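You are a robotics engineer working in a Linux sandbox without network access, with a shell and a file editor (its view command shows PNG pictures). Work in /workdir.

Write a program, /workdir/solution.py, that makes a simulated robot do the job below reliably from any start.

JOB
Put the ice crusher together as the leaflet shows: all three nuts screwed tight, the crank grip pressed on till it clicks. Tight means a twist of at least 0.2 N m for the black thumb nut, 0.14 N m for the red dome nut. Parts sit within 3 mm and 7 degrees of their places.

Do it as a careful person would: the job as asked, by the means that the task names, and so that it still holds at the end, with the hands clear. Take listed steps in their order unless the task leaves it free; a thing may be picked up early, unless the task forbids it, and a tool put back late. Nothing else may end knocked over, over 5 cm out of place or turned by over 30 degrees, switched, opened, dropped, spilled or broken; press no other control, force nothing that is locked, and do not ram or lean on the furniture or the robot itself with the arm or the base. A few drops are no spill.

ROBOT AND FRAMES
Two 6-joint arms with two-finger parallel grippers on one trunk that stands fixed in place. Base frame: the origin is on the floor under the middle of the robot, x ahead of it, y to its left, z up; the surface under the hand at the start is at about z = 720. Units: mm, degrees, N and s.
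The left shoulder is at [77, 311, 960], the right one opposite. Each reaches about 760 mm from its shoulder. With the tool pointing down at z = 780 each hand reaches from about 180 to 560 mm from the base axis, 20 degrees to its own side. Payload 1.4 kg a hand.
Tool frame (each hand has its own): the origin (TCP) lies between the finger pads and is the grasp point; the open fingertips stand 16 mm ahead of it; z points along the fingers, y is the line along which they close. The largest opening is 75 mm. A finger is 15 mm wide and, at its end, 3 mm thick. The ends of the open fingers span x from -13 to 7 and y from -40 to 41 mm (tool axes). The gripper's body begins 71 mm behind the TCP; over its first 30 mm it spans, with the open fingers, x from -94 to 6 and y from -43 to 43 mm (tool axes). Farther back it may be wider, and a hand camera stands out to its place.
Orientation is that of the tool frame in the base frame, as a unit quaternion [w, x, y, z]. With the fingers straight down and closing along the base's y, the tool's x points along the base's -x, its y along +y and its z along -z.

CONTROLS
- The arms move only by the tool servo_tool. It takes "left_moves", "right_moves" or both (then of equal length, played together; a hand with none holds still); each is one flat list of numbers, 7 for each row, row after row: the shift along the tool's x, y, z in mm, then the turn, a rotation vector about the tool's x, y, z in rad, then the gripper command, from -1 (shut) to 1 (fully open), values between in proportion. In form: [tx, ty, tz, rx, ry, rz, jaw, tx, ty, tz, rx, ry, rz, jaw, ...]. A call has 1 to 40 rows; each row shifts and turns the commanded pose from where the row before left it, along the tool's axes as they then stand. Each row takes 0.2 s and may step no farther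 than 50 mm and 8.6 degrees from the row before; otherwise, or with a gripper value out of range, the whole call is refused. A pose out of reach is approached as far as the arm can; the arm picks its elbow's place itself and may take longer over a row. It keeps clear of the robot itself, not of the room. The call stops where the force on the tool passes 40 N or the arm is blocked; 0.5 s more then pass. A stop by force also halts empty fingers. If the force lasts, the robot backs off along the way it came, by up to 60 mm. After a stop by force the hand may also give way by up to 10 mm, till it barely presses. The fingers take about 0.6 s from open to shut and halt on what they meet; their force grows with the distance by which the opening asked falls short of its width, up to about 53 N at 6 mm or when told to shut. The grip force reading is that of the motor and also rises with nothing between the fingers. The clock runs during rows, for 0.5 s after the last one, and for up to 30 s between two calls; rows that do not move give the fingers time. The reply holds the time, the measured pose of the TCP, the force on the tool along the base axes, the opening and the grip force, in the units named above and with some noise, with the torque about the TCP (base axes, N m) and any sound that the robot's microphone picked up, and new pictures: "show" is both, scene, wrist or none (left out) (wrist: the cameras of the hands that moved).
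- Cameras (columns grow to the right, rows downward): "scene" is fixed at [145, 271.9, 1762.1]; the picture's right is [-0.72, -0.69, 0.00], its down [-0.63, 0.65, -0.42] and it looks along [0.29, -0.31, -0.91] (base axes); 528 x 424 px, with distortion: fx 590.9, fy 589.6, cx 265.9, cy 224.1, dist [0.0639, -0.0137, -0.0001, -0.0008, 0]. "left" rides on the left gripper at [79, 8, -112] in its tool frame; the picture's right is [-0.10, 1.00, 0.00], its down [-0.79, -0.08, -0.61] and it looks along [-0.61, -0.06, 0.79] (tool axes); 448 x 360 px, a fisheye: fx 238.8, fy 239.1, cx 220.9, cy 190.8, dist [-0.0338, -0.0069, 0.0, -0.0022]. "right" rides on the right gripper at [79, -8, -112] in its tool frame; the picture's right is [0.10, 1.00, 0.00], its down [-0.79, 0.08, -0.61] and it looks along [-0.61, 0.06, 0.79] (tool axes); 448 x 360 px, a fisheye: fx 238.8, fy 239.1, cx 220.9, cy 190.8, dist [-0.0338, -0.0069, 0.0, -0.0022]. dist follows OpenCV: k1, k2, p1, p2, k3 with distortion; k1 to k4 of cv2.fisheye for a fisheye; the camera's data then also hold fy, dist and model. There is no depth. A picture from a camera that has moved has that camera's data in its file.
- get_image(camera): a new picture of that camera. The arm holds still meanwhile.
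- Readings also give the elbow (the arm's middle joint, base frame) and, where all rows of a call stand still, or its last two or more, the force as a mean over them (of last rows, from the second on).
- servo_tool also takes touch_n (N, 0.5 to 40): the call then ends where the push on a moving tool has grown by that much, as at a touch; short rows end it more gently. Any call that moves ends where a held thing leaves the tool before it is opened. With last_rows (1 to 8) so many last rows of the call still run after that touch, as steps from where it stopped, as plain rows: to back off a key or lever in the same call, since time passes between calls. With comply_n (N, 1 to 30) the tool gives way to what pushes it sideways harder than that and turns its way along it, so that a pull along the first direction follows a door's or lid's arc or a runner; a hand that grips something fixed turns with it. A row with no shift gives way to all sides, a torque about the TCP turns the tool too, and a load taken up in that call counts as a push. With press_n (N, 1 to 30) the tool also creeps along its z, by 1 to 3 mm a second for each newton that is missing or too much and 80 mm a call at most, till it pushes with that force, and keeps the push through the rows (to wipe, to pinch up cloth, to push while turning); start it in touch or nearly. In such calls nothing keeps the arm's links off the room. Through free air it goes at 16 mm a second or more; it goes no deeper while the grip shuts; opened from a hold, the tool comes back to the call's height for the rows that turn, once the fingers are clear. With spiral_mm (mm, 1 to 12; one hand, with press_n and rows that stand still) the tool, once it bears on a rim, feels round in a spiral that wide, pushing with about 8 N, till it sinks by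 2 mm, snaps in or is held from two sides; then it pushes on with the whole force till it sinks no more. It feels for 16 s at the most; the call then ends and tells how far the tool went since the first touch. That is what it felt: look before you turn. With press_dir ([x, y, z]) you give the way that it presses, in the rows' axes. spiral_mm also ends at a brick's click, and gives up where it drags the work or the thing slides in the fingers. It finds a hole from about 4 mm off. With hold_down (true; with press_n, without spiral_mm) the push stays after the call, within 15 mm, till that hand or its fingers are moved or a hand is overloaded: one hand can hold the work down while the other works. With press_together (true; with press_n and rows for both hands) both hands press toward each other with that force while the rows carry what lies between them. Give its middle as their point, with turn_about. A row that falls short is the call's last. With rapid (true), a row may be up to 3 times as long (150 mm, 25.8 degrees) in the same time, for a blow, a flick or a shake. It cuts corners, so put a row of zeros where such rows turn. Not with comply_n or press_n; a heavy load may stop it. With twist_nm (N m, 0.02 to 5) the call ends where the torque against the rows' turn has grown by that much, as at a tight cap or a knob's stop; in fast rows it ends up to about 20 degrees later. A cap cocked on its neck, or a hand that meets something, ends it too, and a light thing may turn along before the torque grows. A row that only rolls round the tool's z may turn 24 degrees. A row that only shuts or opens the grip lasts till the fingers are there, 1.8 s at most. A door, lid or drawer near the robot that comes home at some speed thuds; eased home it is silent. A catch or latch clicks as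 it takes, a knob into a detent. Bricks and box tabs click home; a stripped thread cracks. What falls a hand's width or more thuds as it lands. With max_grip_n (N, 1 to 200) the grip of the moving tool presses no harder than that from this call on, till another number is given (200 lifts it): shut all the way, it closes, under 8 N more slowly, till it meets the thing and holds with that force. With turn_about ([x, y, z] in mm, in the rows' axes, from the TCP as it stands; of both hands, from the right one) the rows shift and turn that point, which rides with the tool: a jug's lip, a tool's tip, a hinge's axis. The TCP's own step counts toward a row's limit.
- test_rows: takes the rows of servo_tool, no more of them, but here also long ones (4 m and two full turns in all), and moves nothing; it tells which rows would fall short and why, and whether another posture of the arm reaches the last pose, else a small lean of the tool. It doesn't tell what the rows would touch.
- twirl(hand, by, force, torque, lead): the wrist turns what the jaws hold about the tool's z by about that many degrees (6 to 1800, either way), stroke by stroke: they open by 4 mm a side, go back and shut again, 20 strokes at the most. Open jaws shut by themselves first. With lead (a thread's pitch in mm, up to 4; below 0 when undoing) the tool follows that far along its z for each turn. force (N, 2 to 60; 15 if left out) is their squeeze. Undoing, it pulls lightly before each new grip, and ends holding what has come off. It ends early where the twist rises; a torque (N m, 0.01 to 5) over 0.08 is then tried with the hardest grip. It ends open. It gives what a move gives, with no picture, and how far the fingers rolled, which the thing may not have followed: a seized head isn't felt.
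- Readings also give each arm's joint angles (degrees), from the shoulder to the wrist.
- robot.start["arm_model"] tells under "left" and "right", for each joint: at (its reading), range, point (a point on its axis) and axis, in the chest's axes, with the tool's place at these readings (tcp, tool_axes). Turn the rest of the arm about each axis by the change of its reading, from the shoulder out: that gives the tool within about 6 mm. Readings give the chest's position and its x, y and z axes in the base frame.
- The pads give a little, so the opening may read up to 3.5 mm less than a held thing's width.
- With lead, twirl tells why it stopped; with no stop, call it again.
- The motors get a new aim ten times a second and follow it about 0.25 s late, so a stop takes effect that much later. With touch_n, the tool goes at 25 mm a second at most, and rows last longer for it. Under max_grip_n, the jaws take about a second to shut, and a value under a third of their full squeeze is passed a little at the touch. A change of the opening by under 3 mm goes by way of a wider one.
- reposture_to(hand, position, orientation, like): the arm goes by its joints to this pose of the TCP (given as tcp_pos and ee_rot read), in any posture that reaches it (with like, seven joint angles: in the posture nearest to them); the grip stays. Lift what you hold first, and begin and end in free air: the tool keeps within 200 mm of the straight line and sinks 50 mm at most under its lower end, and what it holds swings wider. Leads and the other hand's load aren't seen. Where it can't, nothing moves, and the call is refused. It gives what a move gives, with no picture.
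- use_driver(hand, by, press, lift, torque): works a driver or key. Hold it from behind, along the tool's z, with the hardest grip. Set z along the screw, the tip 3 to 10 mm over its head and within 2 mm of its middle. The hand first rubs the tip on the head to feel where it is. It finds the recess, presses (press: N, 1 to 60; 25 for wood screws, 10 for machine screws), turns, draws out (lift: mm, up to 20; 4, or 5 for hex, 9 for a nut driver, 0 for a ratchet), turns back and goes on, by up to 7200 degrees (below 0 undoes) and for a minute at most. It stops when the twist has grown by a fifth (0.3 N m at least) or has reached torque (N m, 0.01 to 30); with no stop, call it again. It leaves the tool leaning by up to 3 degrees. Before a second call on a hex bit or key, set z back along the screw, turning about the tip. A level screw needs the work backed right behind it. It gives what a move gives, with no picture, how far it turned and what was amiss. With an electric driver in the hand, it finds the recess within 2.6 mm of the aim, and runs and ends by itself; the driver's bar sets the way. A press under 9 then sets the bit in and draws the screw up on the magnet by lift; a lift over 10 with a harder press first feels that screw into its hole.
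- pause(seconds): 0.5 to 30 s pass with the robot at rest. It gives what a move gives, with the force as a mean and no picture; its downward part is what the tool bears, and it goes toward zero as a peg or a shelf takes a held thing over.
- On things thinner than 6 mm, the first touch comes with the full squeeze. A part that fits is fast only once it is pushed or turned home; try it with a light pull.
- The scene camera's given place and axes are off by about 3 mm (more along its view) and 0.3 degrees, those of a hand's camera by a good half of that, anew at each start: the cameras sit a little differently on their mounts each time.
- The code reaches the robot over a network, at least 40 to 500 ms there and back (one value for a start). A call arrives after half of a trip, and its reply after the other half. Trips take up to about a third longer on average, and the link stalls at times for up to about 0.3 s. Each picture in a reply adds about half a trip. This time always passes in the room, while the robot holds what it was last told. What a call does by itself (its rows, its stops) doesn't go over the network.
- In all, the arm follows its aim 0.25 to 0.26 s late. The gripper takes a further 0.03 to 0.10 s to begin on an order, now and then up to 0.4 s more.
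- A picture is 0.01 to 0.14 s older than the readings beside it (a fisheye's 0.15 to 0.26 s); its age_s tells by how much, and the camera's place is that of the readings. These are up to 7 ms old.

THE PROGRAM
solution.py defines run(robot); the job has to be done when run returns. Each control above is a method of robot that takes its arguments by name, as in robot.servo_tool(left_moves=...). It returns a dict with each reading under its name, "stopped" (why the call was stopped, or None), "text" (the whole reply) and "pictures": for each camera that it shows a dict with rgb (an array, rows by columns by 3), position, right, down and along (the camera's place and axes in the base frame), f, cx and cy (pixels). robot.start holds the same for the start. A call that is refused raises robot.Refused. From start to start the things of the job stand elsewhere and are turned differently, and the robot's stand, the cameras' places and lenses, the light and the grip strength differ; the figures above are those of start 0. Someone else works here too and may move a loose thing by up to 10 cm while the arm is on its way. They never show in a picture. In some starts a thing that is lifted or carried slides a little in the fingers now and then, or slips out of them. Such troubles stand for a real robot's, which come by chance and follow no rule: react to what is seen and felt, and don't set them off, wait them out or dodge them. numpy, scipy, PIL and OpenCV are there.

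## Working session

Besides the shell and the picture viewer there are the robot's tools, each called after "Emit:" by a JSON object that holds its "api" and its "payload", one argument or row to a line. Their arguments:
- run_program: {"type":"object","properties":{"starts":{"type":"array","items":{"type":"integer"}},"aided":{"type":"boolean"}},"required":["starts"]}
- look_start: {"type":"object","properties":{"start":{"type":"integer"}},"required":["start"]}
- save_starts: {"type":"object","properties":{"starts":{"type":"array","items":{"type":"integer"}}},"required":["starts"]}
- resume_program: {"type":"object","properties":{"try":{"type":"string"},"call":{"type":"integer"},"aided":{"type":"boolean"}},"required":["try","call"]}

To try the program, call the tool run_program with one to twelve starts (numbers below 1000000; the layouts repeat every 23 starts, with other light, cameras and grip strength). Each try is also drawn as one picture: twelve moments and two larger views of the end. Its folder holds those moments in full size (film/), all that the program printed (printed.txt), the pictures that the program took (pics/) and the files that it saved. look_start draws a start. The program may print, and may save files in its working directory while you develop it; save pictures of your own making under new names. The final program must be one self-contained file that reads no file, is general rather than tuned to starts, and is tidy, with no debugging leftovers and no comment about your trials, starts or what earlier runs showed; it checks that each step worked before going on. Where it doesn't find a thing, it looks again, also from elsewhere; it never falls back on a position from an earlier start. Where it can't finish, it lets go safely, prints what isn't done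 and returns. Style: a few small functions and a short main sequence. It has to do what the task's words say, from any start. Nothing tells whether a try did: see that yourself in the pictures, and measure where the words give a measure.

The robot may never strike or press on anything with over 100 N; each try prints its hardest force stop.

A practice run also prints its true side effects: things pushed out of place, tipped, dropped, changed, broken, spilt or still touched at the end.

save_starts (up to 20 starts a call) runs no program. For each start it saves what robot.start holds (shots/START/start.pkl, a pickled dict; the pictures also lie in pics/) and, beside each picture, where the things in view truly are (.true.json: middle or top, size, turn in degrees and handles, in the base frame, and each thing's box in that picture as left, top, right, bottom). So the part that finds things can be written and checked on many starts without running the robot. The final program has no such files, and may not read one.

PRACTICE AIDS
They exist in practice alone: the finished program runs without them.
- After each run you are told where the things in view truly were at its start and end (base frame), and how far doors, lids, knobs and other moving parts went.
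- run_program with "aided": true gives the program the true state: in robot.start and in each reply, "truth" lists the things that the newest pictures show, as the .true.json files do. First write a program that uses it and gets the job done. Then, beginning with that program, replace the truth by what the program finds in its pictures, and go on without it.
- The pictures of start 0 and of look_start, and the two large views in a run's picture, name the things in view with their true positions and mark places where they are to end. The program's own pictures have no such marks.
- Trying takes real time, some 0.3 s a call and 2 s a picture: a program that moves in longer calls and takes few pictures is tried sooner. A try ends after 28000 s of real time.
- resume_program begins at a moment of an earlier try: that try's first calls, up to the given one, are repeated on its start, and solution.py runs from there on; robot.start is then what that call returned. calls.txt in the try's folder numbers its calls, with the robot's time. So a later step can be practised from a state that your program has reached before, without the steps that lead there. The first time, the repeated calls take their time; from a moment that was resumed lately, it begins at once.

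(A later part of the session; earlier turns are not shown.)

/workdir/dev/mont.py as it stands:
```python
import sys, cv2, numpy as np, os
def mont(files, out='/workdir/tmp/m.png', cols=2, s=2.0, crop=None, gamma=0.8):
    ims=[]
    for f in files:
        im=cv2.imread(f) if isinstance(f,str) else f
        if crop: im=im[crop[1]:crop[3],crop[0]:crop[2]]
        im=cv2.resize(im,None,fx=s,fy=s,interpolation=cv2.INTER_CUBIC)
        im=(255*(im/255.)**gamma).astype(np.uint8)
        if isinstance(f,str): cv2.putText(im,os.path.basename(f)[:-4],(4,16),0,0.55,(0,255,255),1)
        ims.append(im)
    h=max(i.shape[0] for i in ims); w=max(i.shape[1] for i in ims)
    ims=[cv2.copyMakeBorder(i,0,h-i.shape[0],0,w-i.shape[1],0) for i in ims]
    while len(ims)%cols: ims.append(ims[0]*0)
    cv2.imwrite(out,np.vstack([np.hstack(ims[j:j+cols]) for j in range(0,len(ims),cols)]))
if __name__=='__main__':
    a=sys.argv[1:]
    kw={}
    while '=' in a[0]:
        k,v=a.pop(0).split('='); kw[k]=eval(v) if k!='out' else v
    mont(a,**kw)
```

```bash
mkdir -p /workdir/src; cd /workdir; cat > dev/base0.py <<'EOF'
import time, os, pickle
import numpy as np
from scipy.spatial.transform import Rotation as Rot
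np.set_printoptions(precision=2, suppress=True, linewidth=200)
def rot(v): return Rot.from_rotvec(v).as_matrix()
def quat(q): return Rot.from_quat([q[1], q[2], q[3], q[0]]).as_matrix()
def pose(p, R=np.eye(3)):
    T = np.eye(4); T[:3, :3] = R; T[:3, 3] = p; return T
def Rx(a): return rot([np.radians(a), 0, 0])
def Ry(a): return rot([0, np.radians(a), 0])
def Rz(a): return rot([0, 0, np.radians(a)])
def tool(p, yaw=0, pitch=0): return pose(p, Rz(yaw) @ Ry(180 - pitch))
SIDE = {'left': 1, 'right': -1}
LO = np.array([-140, -88, 2, -88, -88, -118.]); HI = np.array([140, 118, 175, 88, 88, 118.])
def fk(side, q):
    return (pose([60, 300 * SIDE[side], 960], Rz(q[0])) @ pose([20, 0, 0], Ry(q[1])) @ pose([0, 0, 264], Ry(q[2])) @ pose([-60, 0, 245], Ry(q[3]))
            @ pose([0, 0, 74], Rx(-q[4]) @ Rz(q[5])) @ pose([44, 0, 166.35]))
def ik(side, T):
    R = T[:3, :3]; w = T[:3, 3] - R @ [44, 0, 166.35] - [60, 300 * SIDE[side], 960]
    phi = np.arctan2(w[1], w[0]); M = Rz(-np.degrees(phi)) @ R
    beta = np.arcsin(M[1, 2]); psi = np.arctan2(M[0, 2], M[2, 2]) % (2 * np.pi); rho = np.arctan2(M[1, 0], M[1, 1])
    r, z = np.hypot(w[0], w[1]) - 20 - 74 * np.sin(psi), w[2] - 74 * np.cos(psi)
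    b = np.hypot(60, 245); c = (r * r + z * z - 264 ** 2 - b * b) / (2 * 264 * b)
    if abs(c) > 1: return np.full(6, np.nan)
    e = np.arccos(c); q2 = np.arctan2(r, z) - np.arctan2(b * np.sin(e), 264 + b * c); q3 = e + np.arctan2(60, 245)
    return np.degrees([phi, q2, q3, psi - q2 - q3, beta, rho])
def ok(side, T):
    q = ik(side, T); return bool(np.all(q > LO + 1) and np.all(q < HI - 1))
def joints(side, rep):
    a = np.array(rep[side + '_joint angles']); s = SIDE[side]
    return np.array([-s * a[0], a[1], a[3], a[4], s * (a[5] - 90), -s * a[6]])
LOG = []
class Arm:
    def __init__(s, robot, side):
        s.r, s.side = robot, side
        s.read(robot.start); s.cmd = s.T.copy(); s.jaw = 1
    def read(s, rep):
        s.rep = rep; s.T = pose(rep[s.side + '_tcp_pos'], quat(rep[s.side + '_ee_rot'])); s.q = joints(s.side, rep)
    def rows(s, Ts, step=35, astep=8):
        out = []; C = s.cmd
        for T in Ts:
            w = Rot.from_matrix(C[:3, :3].T @ T[:3, :3]).as_rotvec(); d = T[:3, 3] - C[:3, 3]
            n = int(max(1, np.ceil(np.linalg.norm(d) / step), np.ceil(np.degrees(np.linalg.norm(w)) / astep)))
            Rk = C[:3, :3]
            for k in range(n):
                out += list(Rk.T @ d / n) + list(w / n) + [s.jaw]; Rk = Rk @ rot(w / n)
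            C = T
        return [float(x) for x in out]
    def go(s, *Ts, step=35, jaw=None, tag='', quiet=False, **kw):
        if jaw is not None: s.jaw = jaw
        if not ok(s.side, Ts[-1]): print('UNREACHABLE', Ts[-1][:3, 3], ik(s.side, Ts[-1])); return None
        rep = s.r.servo_tool(**{s.side + '_moves': s.rows(Ts, step)}, **kw)
        s.cmd = Ts[-1]; s.read(rep); LOG.append(dict(rep, side=s.side, cmd=s.cmd, tag=tag))
        if not quiet: print(tag, s.side, 't', rep['time_s'], 'qc', ik(s.side, s.cmd), 'dq', ik(s.side, s.T) - ik(s.side, s.cmd), 'dp', s.T[:3, 3] - s.cmd[:3, 3], 'F', rep[s.side + '_contact_force'], rep[s.side + '_width'], rep['stopped'])
        return rep
    def snap(s, cam=None):
        rep = s.r.get_image(camera=cam or s.side); LOG.append(dict(s.rep, pictures=rep['pictures'], side=s.side, cmd=s.cmd, tag='pic', truth=rep.get('truth'))); return rep
def save(): pickle.dump(LOG, open('log.pkl', 'wb'))
EOF
python3 - <<'EOF'
import sys; sys.path.insert(0,'/workdir/dev')
from base0 import *
s=pickle.load(open('/workdir/shots/3/start.pkl','rb'))
for side in SIDE:
    T=pose(s[side+'_tcp_pos'],quat(s[side+'_ee_rot']))
    print(joints(side,s), ik(side,T), (fk(side,joints(side,s))-T)[:3,3])
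# reach map: max radius from J1 for pitch/roll/z
for pitch in (0,10,20,30,45,60):
  for yaw in (0,45,90):
    o=[]
    for z in (740,780,830,875,920,950,980,1010,1040,1070):
        rs=[r for r in range(100,800,5) if ok('left',tool([60+r,300,z],yaw,pitch))]
        o.append(f'{z}:{min(rs)}-{max(rs)}' if rs else f'{z}:-')
    print(pitch,yaw,' '.join(o))
EOF
```

```text
[-52.7  33.1  66.7  79.8  -0.6 -51.8] [-52.67  33.11  66.7   79.78  -0.6  -51.76] [-0.19 -0.06  0.12]
[  0.1  -6.3 101.6  84.6  -0.1  -0.6] [  0.02  -6.29 101.6   84.68  -0.11  -0.56] [ 0.35  0.29 -0.01]
0 0 740:100-490 780:100-485 830:100-480 875:100-460 920:100-435 950:100-410 980:100-375 1010:125-325 1040:- 1070:-
0 45 740:100-500 780:100-500 830:100-490 875:100-475 920:100-450 950:100-425 980:100-390 1010:135-335 1040:- 1070:-
0 90 740:100-530 780:100-530 830:100-520 875:100-505 920:100-480 950:100-455 980:105-420 1010:160-365 1040:- 1070:-
10 0 740:105-530 780:100-530 830:100-520 875:100-505 920:100-490 950:100-470 980:100-450 1010:100-420 1040:135-370 1070:-
10 45 740:110-530 780:100-530 830:100-520 875:100-505 920:100-490 950:100-470 980:100-445 1010:110-405 1040:165-350 1070:-
10 90 740:110-535 780:100-530 830:100-520 875:100-505 920:100-475 950:100-450 980:115-415 1010:170-360 1040:- 1070:-
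20 0 740:150-575 780:130-570 830:100-565 875:100-550 920:100-535 950:100-520 980:100-505 1010:100-485 1040:100-455 1070:135-420
20 45 740:135-560 780:110-560 830:100-550 875:100-540 920:100-520 950:100-505 980:100-485 1010:100-460 1040:135-425 1070:195-365
20 90 740:105-530 780:100-530 830:100-520 875:100-500 920:100-475 950:100-445 980:135-410 1010:200-340 1040:- 1070:-
30 0 740:195-615 780:180-615 830:100-605 875:100-595 920:100-580 950:100-565 980:100-550 1010:100-535 1040:100-510 1070:100-490
30 45 740:160-590 780:135-590 830:100-580 875:100-570 920:100-555 950:100-540 980:100-525 1010:110-505 1040:135-480 1070:165-445
30 90 740:105-530 780:105-525 830:105-515 875:105-495 920:105-465 950:125-435 980:170-390 1010:- 1040:- 1070:-
45 0 740:250-670 780:250-670 830:215-670 875:130-660 920:105-645 950:100-635 980:100-625 1010:100-605 1040:100-590 1070:100-570
45 45 740:180-630 780:160-630 830:100-625 875:100-615 920:100-600 950:115-590 980:125-575 1010:140-560 1040:155-540 1070:170-515
45 90 740:245-515 780:245-510 830:245-500 875:245-475 920:245-440 950:245-395 980:- 1010:- 1040:- 1070:-
60 0 740:340-715 780:295-720 830:295-720 875:260-715 920:175-705 950:160-700 980:135-690 1010:125-675 1040:125-660 1070:125-645
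60 45 740:140-665 780:140-665 830:140-665 875:140-660 920:140-650 950:145-640 980:155-630 1010:165-615 1040:180-600 1070:190-580
60 90 740:480-485 780:- 830:- 875:- 920:- 950:- 980:- 1010:- 1040:- 1070:-
```

```bash
cd /workdir; cat dev/base0.py > solution.py; cat >> solution.py <<'EOF'
def over(a, x, y, z, yaw, pitch):
    h = np.degrees(np.arctan2(y - 300 * SIDE[a.side], x - 60))
    return tool([x, y, z], h + yaw, pitch)
def run(robot):
    L, R = Arm(robot, 'left'), Arm(robot, 'right')
    LOG.append(dict(robot.start, side='right', tag='start'))
    R.go(over(R, 380, -100, 940, 0, 20)); q0 = ik('right', R.cmd)
    R.go(R.cmd); R.go(R.cmd)
    for d in (.3, .6, 1, 2, 3, 2.5, 2, 1.5, 1, 0, -1, -.5, 0, 0):
        R.go(fk('right', q0 + d * np.array([1, 1, -1, 1, 1, 1])), tag='id %.1f' % d)
    def visit(a, x, y, z, views, up=900):
        first = over(a, x, y, z, *views[0]); high = first.copy(); high[2, 3] = max(up, z)
        a.go(high, quiet=True); a.snap()
        for v in views:
            if a.go(over(a, x, y, z, *v), tag='view'): a.snap()
        high = a.cmd.copy(); high[2, 3] = max(up, z); a.go(high, quiet=True)
    visit(R, 236, -173, 762, [(0, 0), (-40, 20)], 860)
    visit(R, 255, -52, 775, [(0, 0), (40, 15)], 860)
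    visit(R, 333, -17, 765, [(0, 0), (0, 25)], 860)
    visit(R, 340, -151, 782, [(0, 0), (-20, 35)], 860)
    visit(R, 450, -231, 810, [(0, 0), (60, 0), (40, 30)], 900)
    visit(R, 440, -70, 905, [(0, 10), (0, 40)], 950)
    R.go(over(R, 600, -150, 960, 0, 50))
    for y in (-210, -110):
        R.go(tool([700, y, 880], 5, 55)); R.snap()
        R.go(tool([670, y, 830], 5, 45)); R.snap()
    R.go(over(R, 600, -150, 970, 0, 50))
    visit(R, 585, 0, 850, [(0, 40)], 960)
    R.go(over(R, 300, -350, 980, 0, 10)); R.snap('scene')
    visit(L, 320, 80, 795, [(0, 0), (0, 30)], 920)
    visit(L, 427, 160, 775, [(0, 0)], 920)
    visit(L, 440, 259, 885, [(0, -10), (60, 0), (0, 30)], 930)
    visit(L, 530, 184, 825, [(0, 5), (0, 30)], 930)
    visit(L, 620, 170, 790, [(-10, 25)], 930)
    visit(L, 590, 110, 800, [(-15, 25)], 930)
    L.go(over(L, 600, 100, 960, 0, 50))
    L.go(tool([700, 50, 880], -10, 55)); L.snap()
    L.go(over(L, 600, 100, 970, 0, 50))
    visit(L, 440, 90, 915, [(0, 10), (0, 40)], 950)
    save()
EOF
```

```text
(no output)
```

Emit:
{"api": "run_program", "payload": {
  "starts": [0]
}}

```text
start 0: the program ran to its end; ended at 128 s after 121 calls; force stops 0; side effects: none; picture: runs/004_start0/film.png
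truly, at the start (base frame, mm): crusher stand middle [482.0, 14.0, 803.0], turned -90.0 degrees; steel catch cup middle [540.0, 184.0, 763.0], turned 3.0 degrees; red mill housing middle [467.0, 259.0, 792.0], turned 0.0 degrees; brass bush middle [618.0, 175.0, 726.0], turned -36.0 degrees; toothed ring middle [326.0, 73.0, 748.0], turned 4.0 degrees; toothed rotor middle [596.0, 11.0, 769.0], turned -100.0 degrees; white hopper middle [467.0, -231.0, 754.0], turned 0.0 degrees; blue hopper lid middle [347.0, -151.0, 741.0], turned 180.0 degrees; crank arm middle [263.0, -52.0, 738.0], turned 124.0 degrees; black thumb nut middle [333.0, -17.0, 736.0], turned -151.0 degrees; black thumb nut middle [427.0, 160.0, 736.0], turned 49.0 degrees; red dome nut middle [236.0, -173.0, 730.0], turned 64.0 degrees; black crank grip middle [587.0, 120.0, 737.0], turned -174.0 degrees; crusher parts board middle [422.0, 14.0, 724.0], turned -90.0 degrees; teal t-shirt middle [490.0, 478.0, 734.0]; folded teal t-shirt middle [402.0, -485.0, 749.0], turned 1.0 degrees
truly, at the end (base frame, mm): crusher stand middle [482.0, 14.0, 803.0], turned -90.0 degrees; steel catch cup middle [540.0, 184.0, 763.0], turned 3.0 degrees; red mill housing middle [467.0, 259.0, 792.0], turned 0.0 degrees; brass bush middle [618.0, 175.0, 726.0], turned -36.0 degrees; toothed ring middle [326.0, 73.0, 748.0], turned 4.0 degrees; toothed rotor middle [596.0, 11.0, 769.0], turned -100.0 degrees; white hopper middle [467.0, -231.0, 754.0], turned 0.0 degrees; blue hopper lid middle [347.0, -151.0, 741.0], turned 180.0 degrees; crank arm middle [263.0, -52.0, 738.0], turned 124.0 degrees; black thumb nut middle [333.0, -17.0, 736.0], turned -151.0 degrees; black thumb nut middle [427.0, 160.0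, 736.0], turned 49.0 degrees; red dome nut middle [236.0, -173.0, 730.0], turned 64.0 degrees; black crank grip middle [587.0, 120.0, 737.0], turned -174.0 degrees; crusher parts board middle [422.0, 14.0, 724.0], turned -90.0 degrees; folded teal t-shirt middle [402.0, -485.0, 749.0], turned 1.0 degrees; folded teal t-shirt middle [397.0, -467.0, 729.0], turned -1.0 degrees
left t 89.0 qc [-40.24  15.71 136.58  -2.29   0.    -0.  ] dq [ 0.19  1.12 -0.86  1.71 -0.6   0.33] dp [-3.2  2.2 -4.9] F [4.2, -2.2, -2.4] 74.9 None
view left t 94.8 qc [-20.88  47.89  84.71  47.4   -0.    -0.  ] dq [ 0.16 -3.91 -1.69  5.83 -1.32  0.6 ] dp [-3.3 -1.2 35.3] F [-2.3, 2.8, 15.4] 74.7 None
UNREACHABLE [440. 259. 930.] [-6.16 47.94 50.77 91.29 -0.    0.  ]
view left t 98.7 qc [-6.16 47.96 60.97 81.07 -0.    0.  ] dq [-0.07 -0.91  0.73 -0.65 -0.47  0.37] dp [ 0.4 -1.6  2.7] F [-10.3, 1.3, -1.7] 75.2 None
view left t 101.5 qc [ -0.77  32.17  84.92  62.92   0.   -54.61] dq [-0.38  1.5  -0.91  1.2  -0.52  2.13] dp [-3.9 -3.  -5. ] F [8.0, -0.3, 0.2] 75.2 None
view left t 104.5 qc [ -6.16  10.99 117.12  21.89  -0.     0.  ] dq [ 0.41  1.34 -1.19  2.43  0.97 -2.09] dp [-4.2  4.4 -5.3] F [5.9, 0.3, 0.6] 75.2 None
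UNREACHABLE [530. 184. 930.] [nan nan nan nan nan nan]
view left t 108.2 qc [-13.86  62.91  43.57  68.52   0.    -0.  ] dq [ 0.24 -0.68  0.32 -1.63  0.52 -0.48] dp [7.6 1.4 3.7] F [-10.4, 2.3, -1.3] 75.2 None
view left t 110.2 qc [-13.86  36.81  94.39  18.8    0.    -0.  ] dq [ 0.28  1.83 -0.95  3.77  0.33 -0.44] dp [-13.    6.2 -14.5] F [8.1, -2.1, -1.7] 75.2 None
UNREACHABLE [620. 170. 930.] [nan nan nan nan nan nan]
view left t 114.1 qc [-12.51  67.64  43.82  43.91  -4.44   9.59] dq [-0.28 -1.28  1.76 -1.56  0.8  -0.96] dp [ 1.4 -1.6  4.4] F [-12.4, 2.2, -0.9] 75.2 None
UNREACHABLE [620. 170. 930.] [nan nan nan nan nan nan]
UNREACHABLE [590. 110. 930.] [nan nan nan nan nan nan]
view left t 115.8 qc [-18.88  62.87  50.83  42.15  -6.63  14.43] dq [-0.2   2.3  -0.12  0.54  0.6  -1.14] dp [ -8.6   1.8 -21.6] F [8.7, -3.9, -2.6] 75.2 None
UNREACHABLE [590. 110. 930.] [nan nan nan nan nan nan]
 left t 117.9 qc [-20.32  34.49  75.96  19.55  -0.     0.  ] dq [ 0.39  1.31 -1.37  1.66 -1.01  1.1 ] dp [ 0.3  1.8 -7.5] F [9.1, -2.3, 1.6] 75.2 None
 left t 119.5 qc [-23.5   68.93  34.87  21.95  11.02  -7.84] dq [ 0.27 -1.82  2.69 -2.2  -1.21  0.85] dp [1.1 0.  7.6] F [-11.6, 4.5, -1.0] 75.2 None
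 left t 121.7 qc [-20.32  34.25  74.07  21.68  -0.     0.  ] dq [-0.26  1.04 -0.77 -1.6   1.02 -0.94] dp [ 7.5 -3.2 -0.3] F [8.4, -4.4, 2.3] 75.2 None
view left t 124.9 qc [-28.93  38.31  67.23  64.46  -0.    -0.  ] dq [ 0.3  -1.17 -0.19  2.01  0.48  0.1 ] dp [-4.3  6.6  9.3] F [1.1, 0.5, 1.1] 75.2 None
view left t 126.8 qc [-28.93  12.65 112.06  15.29  -0.     0.  ] dq [ 0.37  1.37 -0.95  4.18  0.25 -0.02] dp [ -8.8   8.8 -12.2] F [5.8, -1.1, -0.2] 75.2 None
```

```bash
cd /workdir; head -19 runs/004_start0/printed.txt | cut -c1-190; grep view runs/004_start0/printed.txt | head -14| cut -c1-190;  ls runs/004_start0/pics/*.png | xargs -n1 basename | tr '\n' ' '; F=($(ls runs/004_start0/pics/*_right.png)); python3 dev/mont.py cols=4 s=1.5 "crop=(64,20,384,260)" ${F[@]:1:16}
```

```text
 right t 1.6 qc [32.01 14.62 97.01 48.37 -0.   -0.  ] dq [-0.29  1.3  -0.52  1.27  0.2   1.34] dp [-2.7 -2.  -6.3] F [4.9, 3.2, 0.7] 75.1 None
 right t 2.6 qc [32.01 14.62 97.01 48.37 -0.   -0.  ] dq [-0.25  1.22 -0.47  0.26  0.27  0.4 ] dp [ 0.9 -0.1 -5.4] F [6.5, 3.2, 1.5] 75.1 None
 right t 3.6 qc [32.01 14.62 97.01 48.37 -0.   -0.  ] dq [-0.25  1.22 -0.47  0.26  0.27  0.4 ] dp [ 0.9 -0.1 -5.4] F [6.7, 2.4, 0.8] 75.1 None
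id 0.3 right t 4.5 qc [32.31 14.92 96.71 48.67  0.3   0.3 ] dq [-0.28  0.87 -0.13 -0.08  0.03  0.13] dp [ 1.38 -1.04 -4.74] F [4.7, 2.1, 0.4] 75.1 None
id 0.6 right t 5.5 qc [32.61 15.22 96.41 48.97  0.6   0.6 ] dq [-0.39  0.63  0.12 -0.38 -0.31 -0.1 ] dp [ 2.58 -2.57 -4.29] F [0.8, -1.3, -1.8] 75.1 None
id 1.0 right t 6.4 qc [33.01 15.62 96.01 49.37  1.    1.  ] dq [-0.38  0.3   0.44 -0.7  -0.64 -0.44] dp [ 3.14 -3.56 -3.66] F [0.0, -0.8, -0.2] 75.1 None
id 2.0 right t 7.4 qc [34.01 16.62 95.01 50.37  2.    2.  ] dq [-0.31 -0.69  1.25 -0.89 -0.91 -0.6 ] dp [ 1.23 -5.37 -1.5 ] F [-3.5, -4.0, -1.4] 75.1 None
id 3.0 right t 8.3 qc [35.01 17.62 94.01 51.37  3.    3.  ] dq [-0.36 -1.26  1.2  -0.88 -0.86 -0.59] dp [ 1.85 -5.22  2.29] F [-5.5, -4.2, -1.8] 75.1 None
id 2.5 right t 9.3 qc [34.51 17.12 94.51 50.87  2.5   2.5 ] dq [ 0.02 -0.44  0.22  0.36 -0.29  0.04] dp [-1.59 -1.91  1.46] F [-1.6, -1.1, -1.0] 75.1 None
id 2.0 right t 10.2 qc [34.01 16.62 95.01 50.37  2.    2.  ] dq [ 0.28 -0.1  -0.11  0.68  0.08  0.42] dp [-3.27  0.63  0.8 ] F [0.0, 0.1, 0.4] 75.1 None
id 1.5 right t 11.2 qc [33.51 16.12 95.51 49.87  1.5   1.5 ] dq [ 0.49  0.31 -0.45  0.42  0.59  0.48] dp [-2.79  4.52  0.13] F [3.0, 4.0, 2.0] 75.1 None
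id 1.0 right t 12.1 qc [33.01 15.62 96.01 49.37  1.    1.  ] dq [ 0.5   0.92 -1.01  0.69  0.68  0.64] dp [-1.86  5.64 -1.06] F [3.9, 3.3, 1.5] 75.1 None
id 0.0 right t 13.2 qc [32.01 14.62 97.01 48.37 -0.   -0.  ] dq [ 0.46  1.52 -1.04  0.94  0.73  0.6 ] dp [-2.6  5.  -4.9] F [4.8, 4.9, 0.4] 75.1 None
id -1.0 right t 14.2 qc [31.01 13.62 98.01 47.37 -1.   -1.  ] dq [ 0.6   1.44 -0.93  0.86  0.63  0.75] dp [-2.99  5.6  -4.91] F [5.0, 4.4, 2.1] 75.1 None
id -0.5 right t 15.1 qc [31.51 14.12 97.51 47.87 -0.5  -0.5 ] dq [ 0.16  0.96 -0.44  0.24  0.12  0.05] dp [-0.08  1.63 -3.95] F [3.7, 3.2, -0.2] 75.1 None
id 0.0 right t 16.1 qc [32.01 14.62 97.01 48.37 -0.   -0.  ] dq [-0.14  0.49  0.11 -0.3  -0.15 -0.47] dp [ 1.4 -1.2 -3.4] F [1.8, 0.3, -0.4] 75.1 None
id 0.0 right t 17.1 qc [32.01 14.62 97.01 48.37 -0.   -0.  ] dq [-0.16  0.48  0.12 -0.3  -0.15 -0.48] dp [ 1.4 -1.3 -3.4] F [1.5, 0.8, 0.0] 75.1 None
view right t 20.7 qc [ 35.81  20.73 137.22  22.05   0.     0.  ] dq [-0.21 -0.79  0.05  1.62  0.28  0.43] dp [-3.8 -2.3  3.9] F [1.4, -0.6, 2.3] 75.1 None
view right t 22.2 qc [ 38.6    8.04 154.87   2.14 -13.43  41.02] dq [ -3.15  10.31 -13.81  15.54  12.4  -33.13] dp [-3.3 -0.3 -2. ] F [1.7, 2.8, -2.9] 75.1 None
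view right t 20.7 qc [ 35.81  20.73 137.22  22.05   0.     0.  ] dq [-0.21 -0.79  0.05  1.62  0.28  0.43] dp [-3.8 -2.3  3.9] F [1.4, -0.6, 2.3] 75.1 None
view right t 22.2 qc [ 38.6    8.04 154.87   2.14 -13.43  41.02] dq [ -3.15  10.31 -13.81  15.54  12.4  -33.13] dp [-3.3 -0.3 -2. ] F [1.7, 2.8, -2.9] 75.1 None
view right t 27.6 qc [ 51.82  33.97 110.23  35.8   -0.    -0.  ] dq [  6.79  -0.62 -11.74  26.02   6.44 -24.07] dp [-43.8   1.4  61.8] F [0.0, -0.6, 2.0] 75.1 None
view right t 29.1 qc [ 51.76  23.64 126.4   18.37   9.59 -39.09] dq [  6.82   8.59 -23.95  39.67  -0.62   6.42] dp [-47.1  -1.1  50.8] F [3.3, 4.5, -1.0] 75.1 None
view right t 34.0 qc [46.03 49.11 85.01 45.88 -0.   -0.  ] dq [ 10.16  -0.47  -3.39  22.08   4.04 -13.64] dp [-91.6  -9.7  41.7] F [2.2, 1.5, 0.4] 75.1 None
view right t 35.9 qc [ 46.03  31.61 118.8    4.59   0.     0.  ] dq [  7.63  -2.83  -6.57  30.21   8.   -13.05] dp [-92.5 -15.2  31.1] F [3.1, 3.6, -1.8] 75.1 None
view right t 40.9 qc [ 28.02  33.28 109.38  37.35  -0.     0.  ] dq [  8.68   4.26 -15.97  29.19  -1.8  -14.08] dp [-36.   13.   56.1] F [-0.3, 1.0, 2.1] 75.1 None
view right t 43.2 qc [ 32.46  13.87 146.42 -12.8  -13.73  20.42] dq [  2.99  -4.08 -15.69  37.06   9.61 -19.06] dp [-39.4   8.9  44.1] F [3.9, 2.7, -1.3] 75.1 None
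view right t 48.2 qc [10.03 45.06 81.11 53.83 -0.    0.  ] dq [ 15.21   5.27 -10.36  15.43  -4.28  -6.94] dp [-40.5  76.2  15.7] F [4.2, 2.6, 0.8] 75.1 None
view right t 51.0 qc [ 15.24  40.81  88.67  50.52   0.   -54.79] dq [13.75  4.65 -7.91 12.91 -4.29 -5.85] dp [-32.8  71.    8.8] F [7.9, 3.3, -1.8] 75.1 None
view right t 53.2 qc [  5.45  25.67 115.56  16.42  20.55 -40.48] dq [ 13.74   4.36 -12.15  20.2   -3.35 -11.24] dp [-30.4  73.3   9.5] F [6.7, 2.2, -1.5] 75.1 None
view right t 58.2 qc [31.18 41.15 64.76 64.09 -0.   -0.  ] dq [14.88  5.62 -6.23 12.09  0.26 -8.46] dp [-88.1  64.7 -10.1] F [6.6, 7.9, 0.4] 75.1 None
view right t 60.1 qc [ 31.18  15.5  110.88  13.62  -0.    -0.  ] dq [13.04  2.28 -5.97 16.31  3.92 -8.59] dp [-88.7  60.2  -8.9] F [4.5, 4.8, 0.3] 75.1 None
view right t 76.3 qc [29.74 55.06 59.86 25.08 -0.    0.  ] dq [15.2   1.92  2.11  8.42  2.45 -6.48] dp [-132.1   95.1  -45.6] F [7.6, 9.2, -2.6] 75.1 None
000_left.png 000_right.png 000_scene.png 022_right.png 024_right.png 027_right.png 030_right.png 033_right.png 035_right.png 038_right.png 041_right.png 043_right.png 047_right.png 049_right.png 051_right.png 055_right.png 057_right.png 060_right.png 062_right.png 066_right.png 068_right.png 070_right.png 075_right.png 077_right.png 080_right.png 082_right.png 086_right.png 088_right.png 092_scene.png 094_left.png 097_left.png 099_left.png 103_left.png 105_left.png 107_left.png 110_left.png 112_left.png 115_left.png 117_left.png 119_left.png 122_left.png 124_left.png 126_left.png 127_left.png 129_left.png 133_left.png 136_left.png 139_left.png 141_left.png 
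```

View /workdir/tmp/m.png

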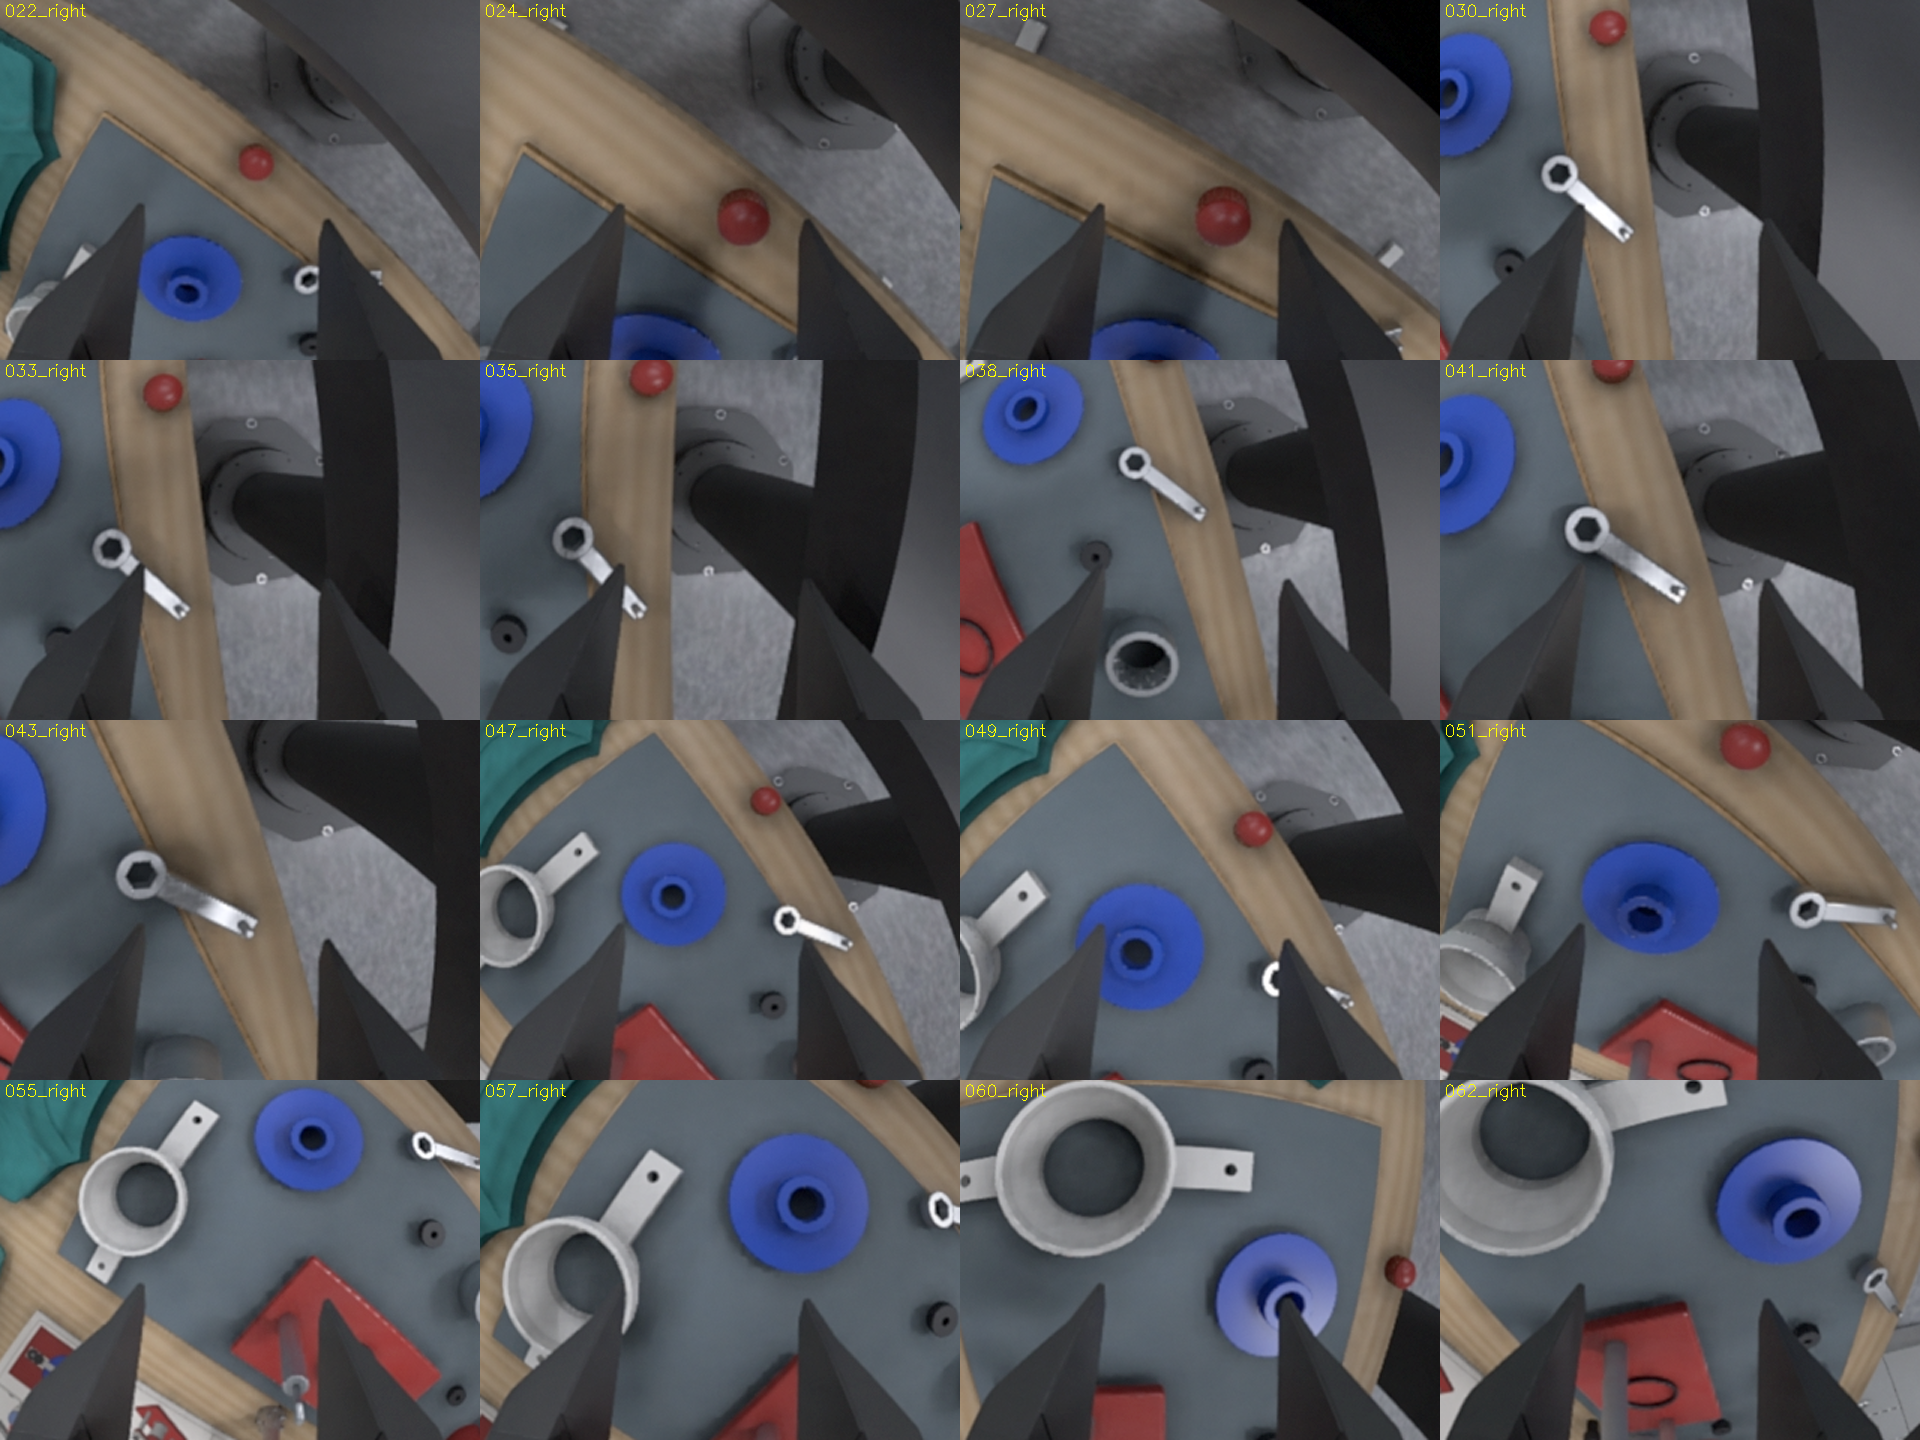

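```bash
cd /workdir; python3 - <<'EOF'
import sys; sys.path.insert(0,'/workdir/dev')
from base0 import *
L=pickle.load(open('runs/004_start0/log.pkl','rb'))
std=set(L[1].keys())|{'right_mean force','left_mean force',"left joints allow a turn about the tool's z of"}
for i,r in enumerate(L):
    if r['tag']=='pic': continue
    ex={k:v for k,v in r.items() if k not in std and k!='arm_model'}
    if ex or r['stopped']: print(i,r['time_s'],r['stopped'],ex)
def jac(side,q):
    T=fk(side,q); J=[]
    for k in range(6):
        U=fk(side,q+np.eye(6)[k]*0.01); J.append(np.r_[(U-T)[:3,3]/1000,Rot.from_matrix(U[:3,:3]@T[:3,:3].T).as_rotvec()]/np.radians(0.01))
    return np.array(J).T
for r in L[1:20]:
    s=r['side']; q=joints(s,r); T=pose(r[s+'_tcp_pos'],quat(r[s+'_ee_rot']))
    tau=jac(s,q).T@np.r_[r[s+'_contact_force'],r[s+'_moment']]
    print(r['tag'],ik(s,T)-ik(s,r['cmd']),tau)
EOF
F=($(ls runs/004_start0/pics/*_left.png)); python3 dev/mont.py cols=4 s=1.5 "crop=(64,40,384,280)" ${F[@]:1:20}
```

```text
22 22.2 None {'right hand out of reach, approached as far as the arm can': "row 2 (row 2: the arm would meet the robot's body; short by 0.0 mm and 5.0 degrees)"}
27 27.6 None {'right hand out of reach, approached as far as the arm can': "row 1 (row 1: the arm would meet the robot's body; short by 6.0 mm and 0.0 degrees)"}
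29 29.1 None {'right hand out of reach, approached as far as the arm can': "row 2 (row 2: the arm would meet the robot's body; short by 0.0 mm and 4.0 degrees)"}
32 32.4 None {'right hand out of reach, approached as far as the arm can': 'row 4 (row 4: joint 4 at its end (1 is at the shoulder); short by 5.0 mm and 2.0 degrees)'}
46 46.5 None {'right hand out of reach, approached as far as the arm can': 'row 4 (row 4: joint 4 at its end (1 is at the shoulder); short by 8.0 mm and 2.0 degrees)'}
55 56.7 None {'right hand out of reach, approached as far as the arm can': 'row 5 (row 5: joint 4 at its end (1 is at the shoulder); short by 5.0 mm and 1.0 degrees)'}
72 74.5 None {'right hand out of reach, approached as far as the arm can': "row 5 (row 5: the arm can't take that pose from this posture; short by 9.0 mm and 1.0 degrees)"}
 [-0.29  1.3  -0.52  1.27  0.2   1.34] [ 0.02 -0.34 -1.77 -1.38  0.06  0.05]
 [-0.25  1.22 -0.47  0.26  0.27  0.4 ] [-0.28 -0.64 -2.36 -1.72 -0.04  0.01]
 [-0.25  1.22 -0.47  0.26  0.27  0.4 ] [-0.6  -0.37 -2.08 -1.62 -0.22 -0.02]
id 0.3 [-0.28  0.87 -0.13 -0.08  0.03  0.13] [-0.27 -0.23 -1.5  -1.2  -0.13 -0.04]
id 0.6 [-0.39  0.63  0.12 -0.38 -0.31 -0.1 ] [-0.57  0.59  0.46  0.01 -0.28 -0.09]
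id 1.0 [-0.38  0.3   0.44 -0.7  -0.64 -0.44] [-0.22  0.03  0.12  0.06 -0.18 -0.09]
id 2.0 [-0.31 -0.69  1.25 -0.89 -0.91 -0.6 ] [-0.5   0.57  1.77  1.23 -0.31 -0.1 ]
id 3.0 [-0.36 -1.26  1.2  -0.88 -0.86 -0.59] [-0.05  0.74  2.36  1.67 -0.15 -0.08]
id 2.5 [ 0.02 -0.44  0.22  0.36 -0.29  0.04] [ 0.04  0.4   0.81  0.5  -0.01 -0.03]
id 2.0 [ 0.28 -0.1  -0.11  0.68  0.08  0.42] [ 0.02 -0.04 -0.02  0.08  0.08  0.04]
id 1.5 [ 0.49  0.31 -0.45  0.42  0.59  0.48] [ 0.54 -0.78 -1.83 -1.17  0.3   0.13]
id 1.0 [ 0.5   0.92 -1.01  0.69  0.68  0.64] [ 0.22 -0.58 -1.76 -1.21  0.17  0.04]
id 0.0 [ 0.46  1.52 -1.04  0.94  0.73  0.6 ] [ 0.55 -0.23 -1.9  -1.55  0.35  0.12]
id -1.0 [ 0.6   1.44 -0.93  0.86  0.63  0.75] [ 0.44 -0.84 -2.37 -1.61  0.25  0.07]
id -0.5 [ 0.16  0.96 -0.44  0.24  0.12  0.05] [ 0.28 -0.   -1.25 -1.12  0.16  0.06]
id 0.0 [-0.14  0.49  0.11 -0.3  -0.15 -0.47] [-0.24  0.07 -0.39 -0.42 -0.15 -0.06]
id 0.0 [-0.16  0.48  0.12 -0.3  -0.15 -0.48] [-0.04 -0.08 -0.51 -0.45 -0.05 -0.02]
 [-0.49  0.93 -0.43  0.95  0.35  0.26] [-0.49 -0.22 -1.12 -0.81 -0.39 -0.06]
pic [-0.49  0.93 -0.43  0.95  0.35  0.26] [-0.49 -0.22 -1.12 -0.81 -0.39 -0.06]
```

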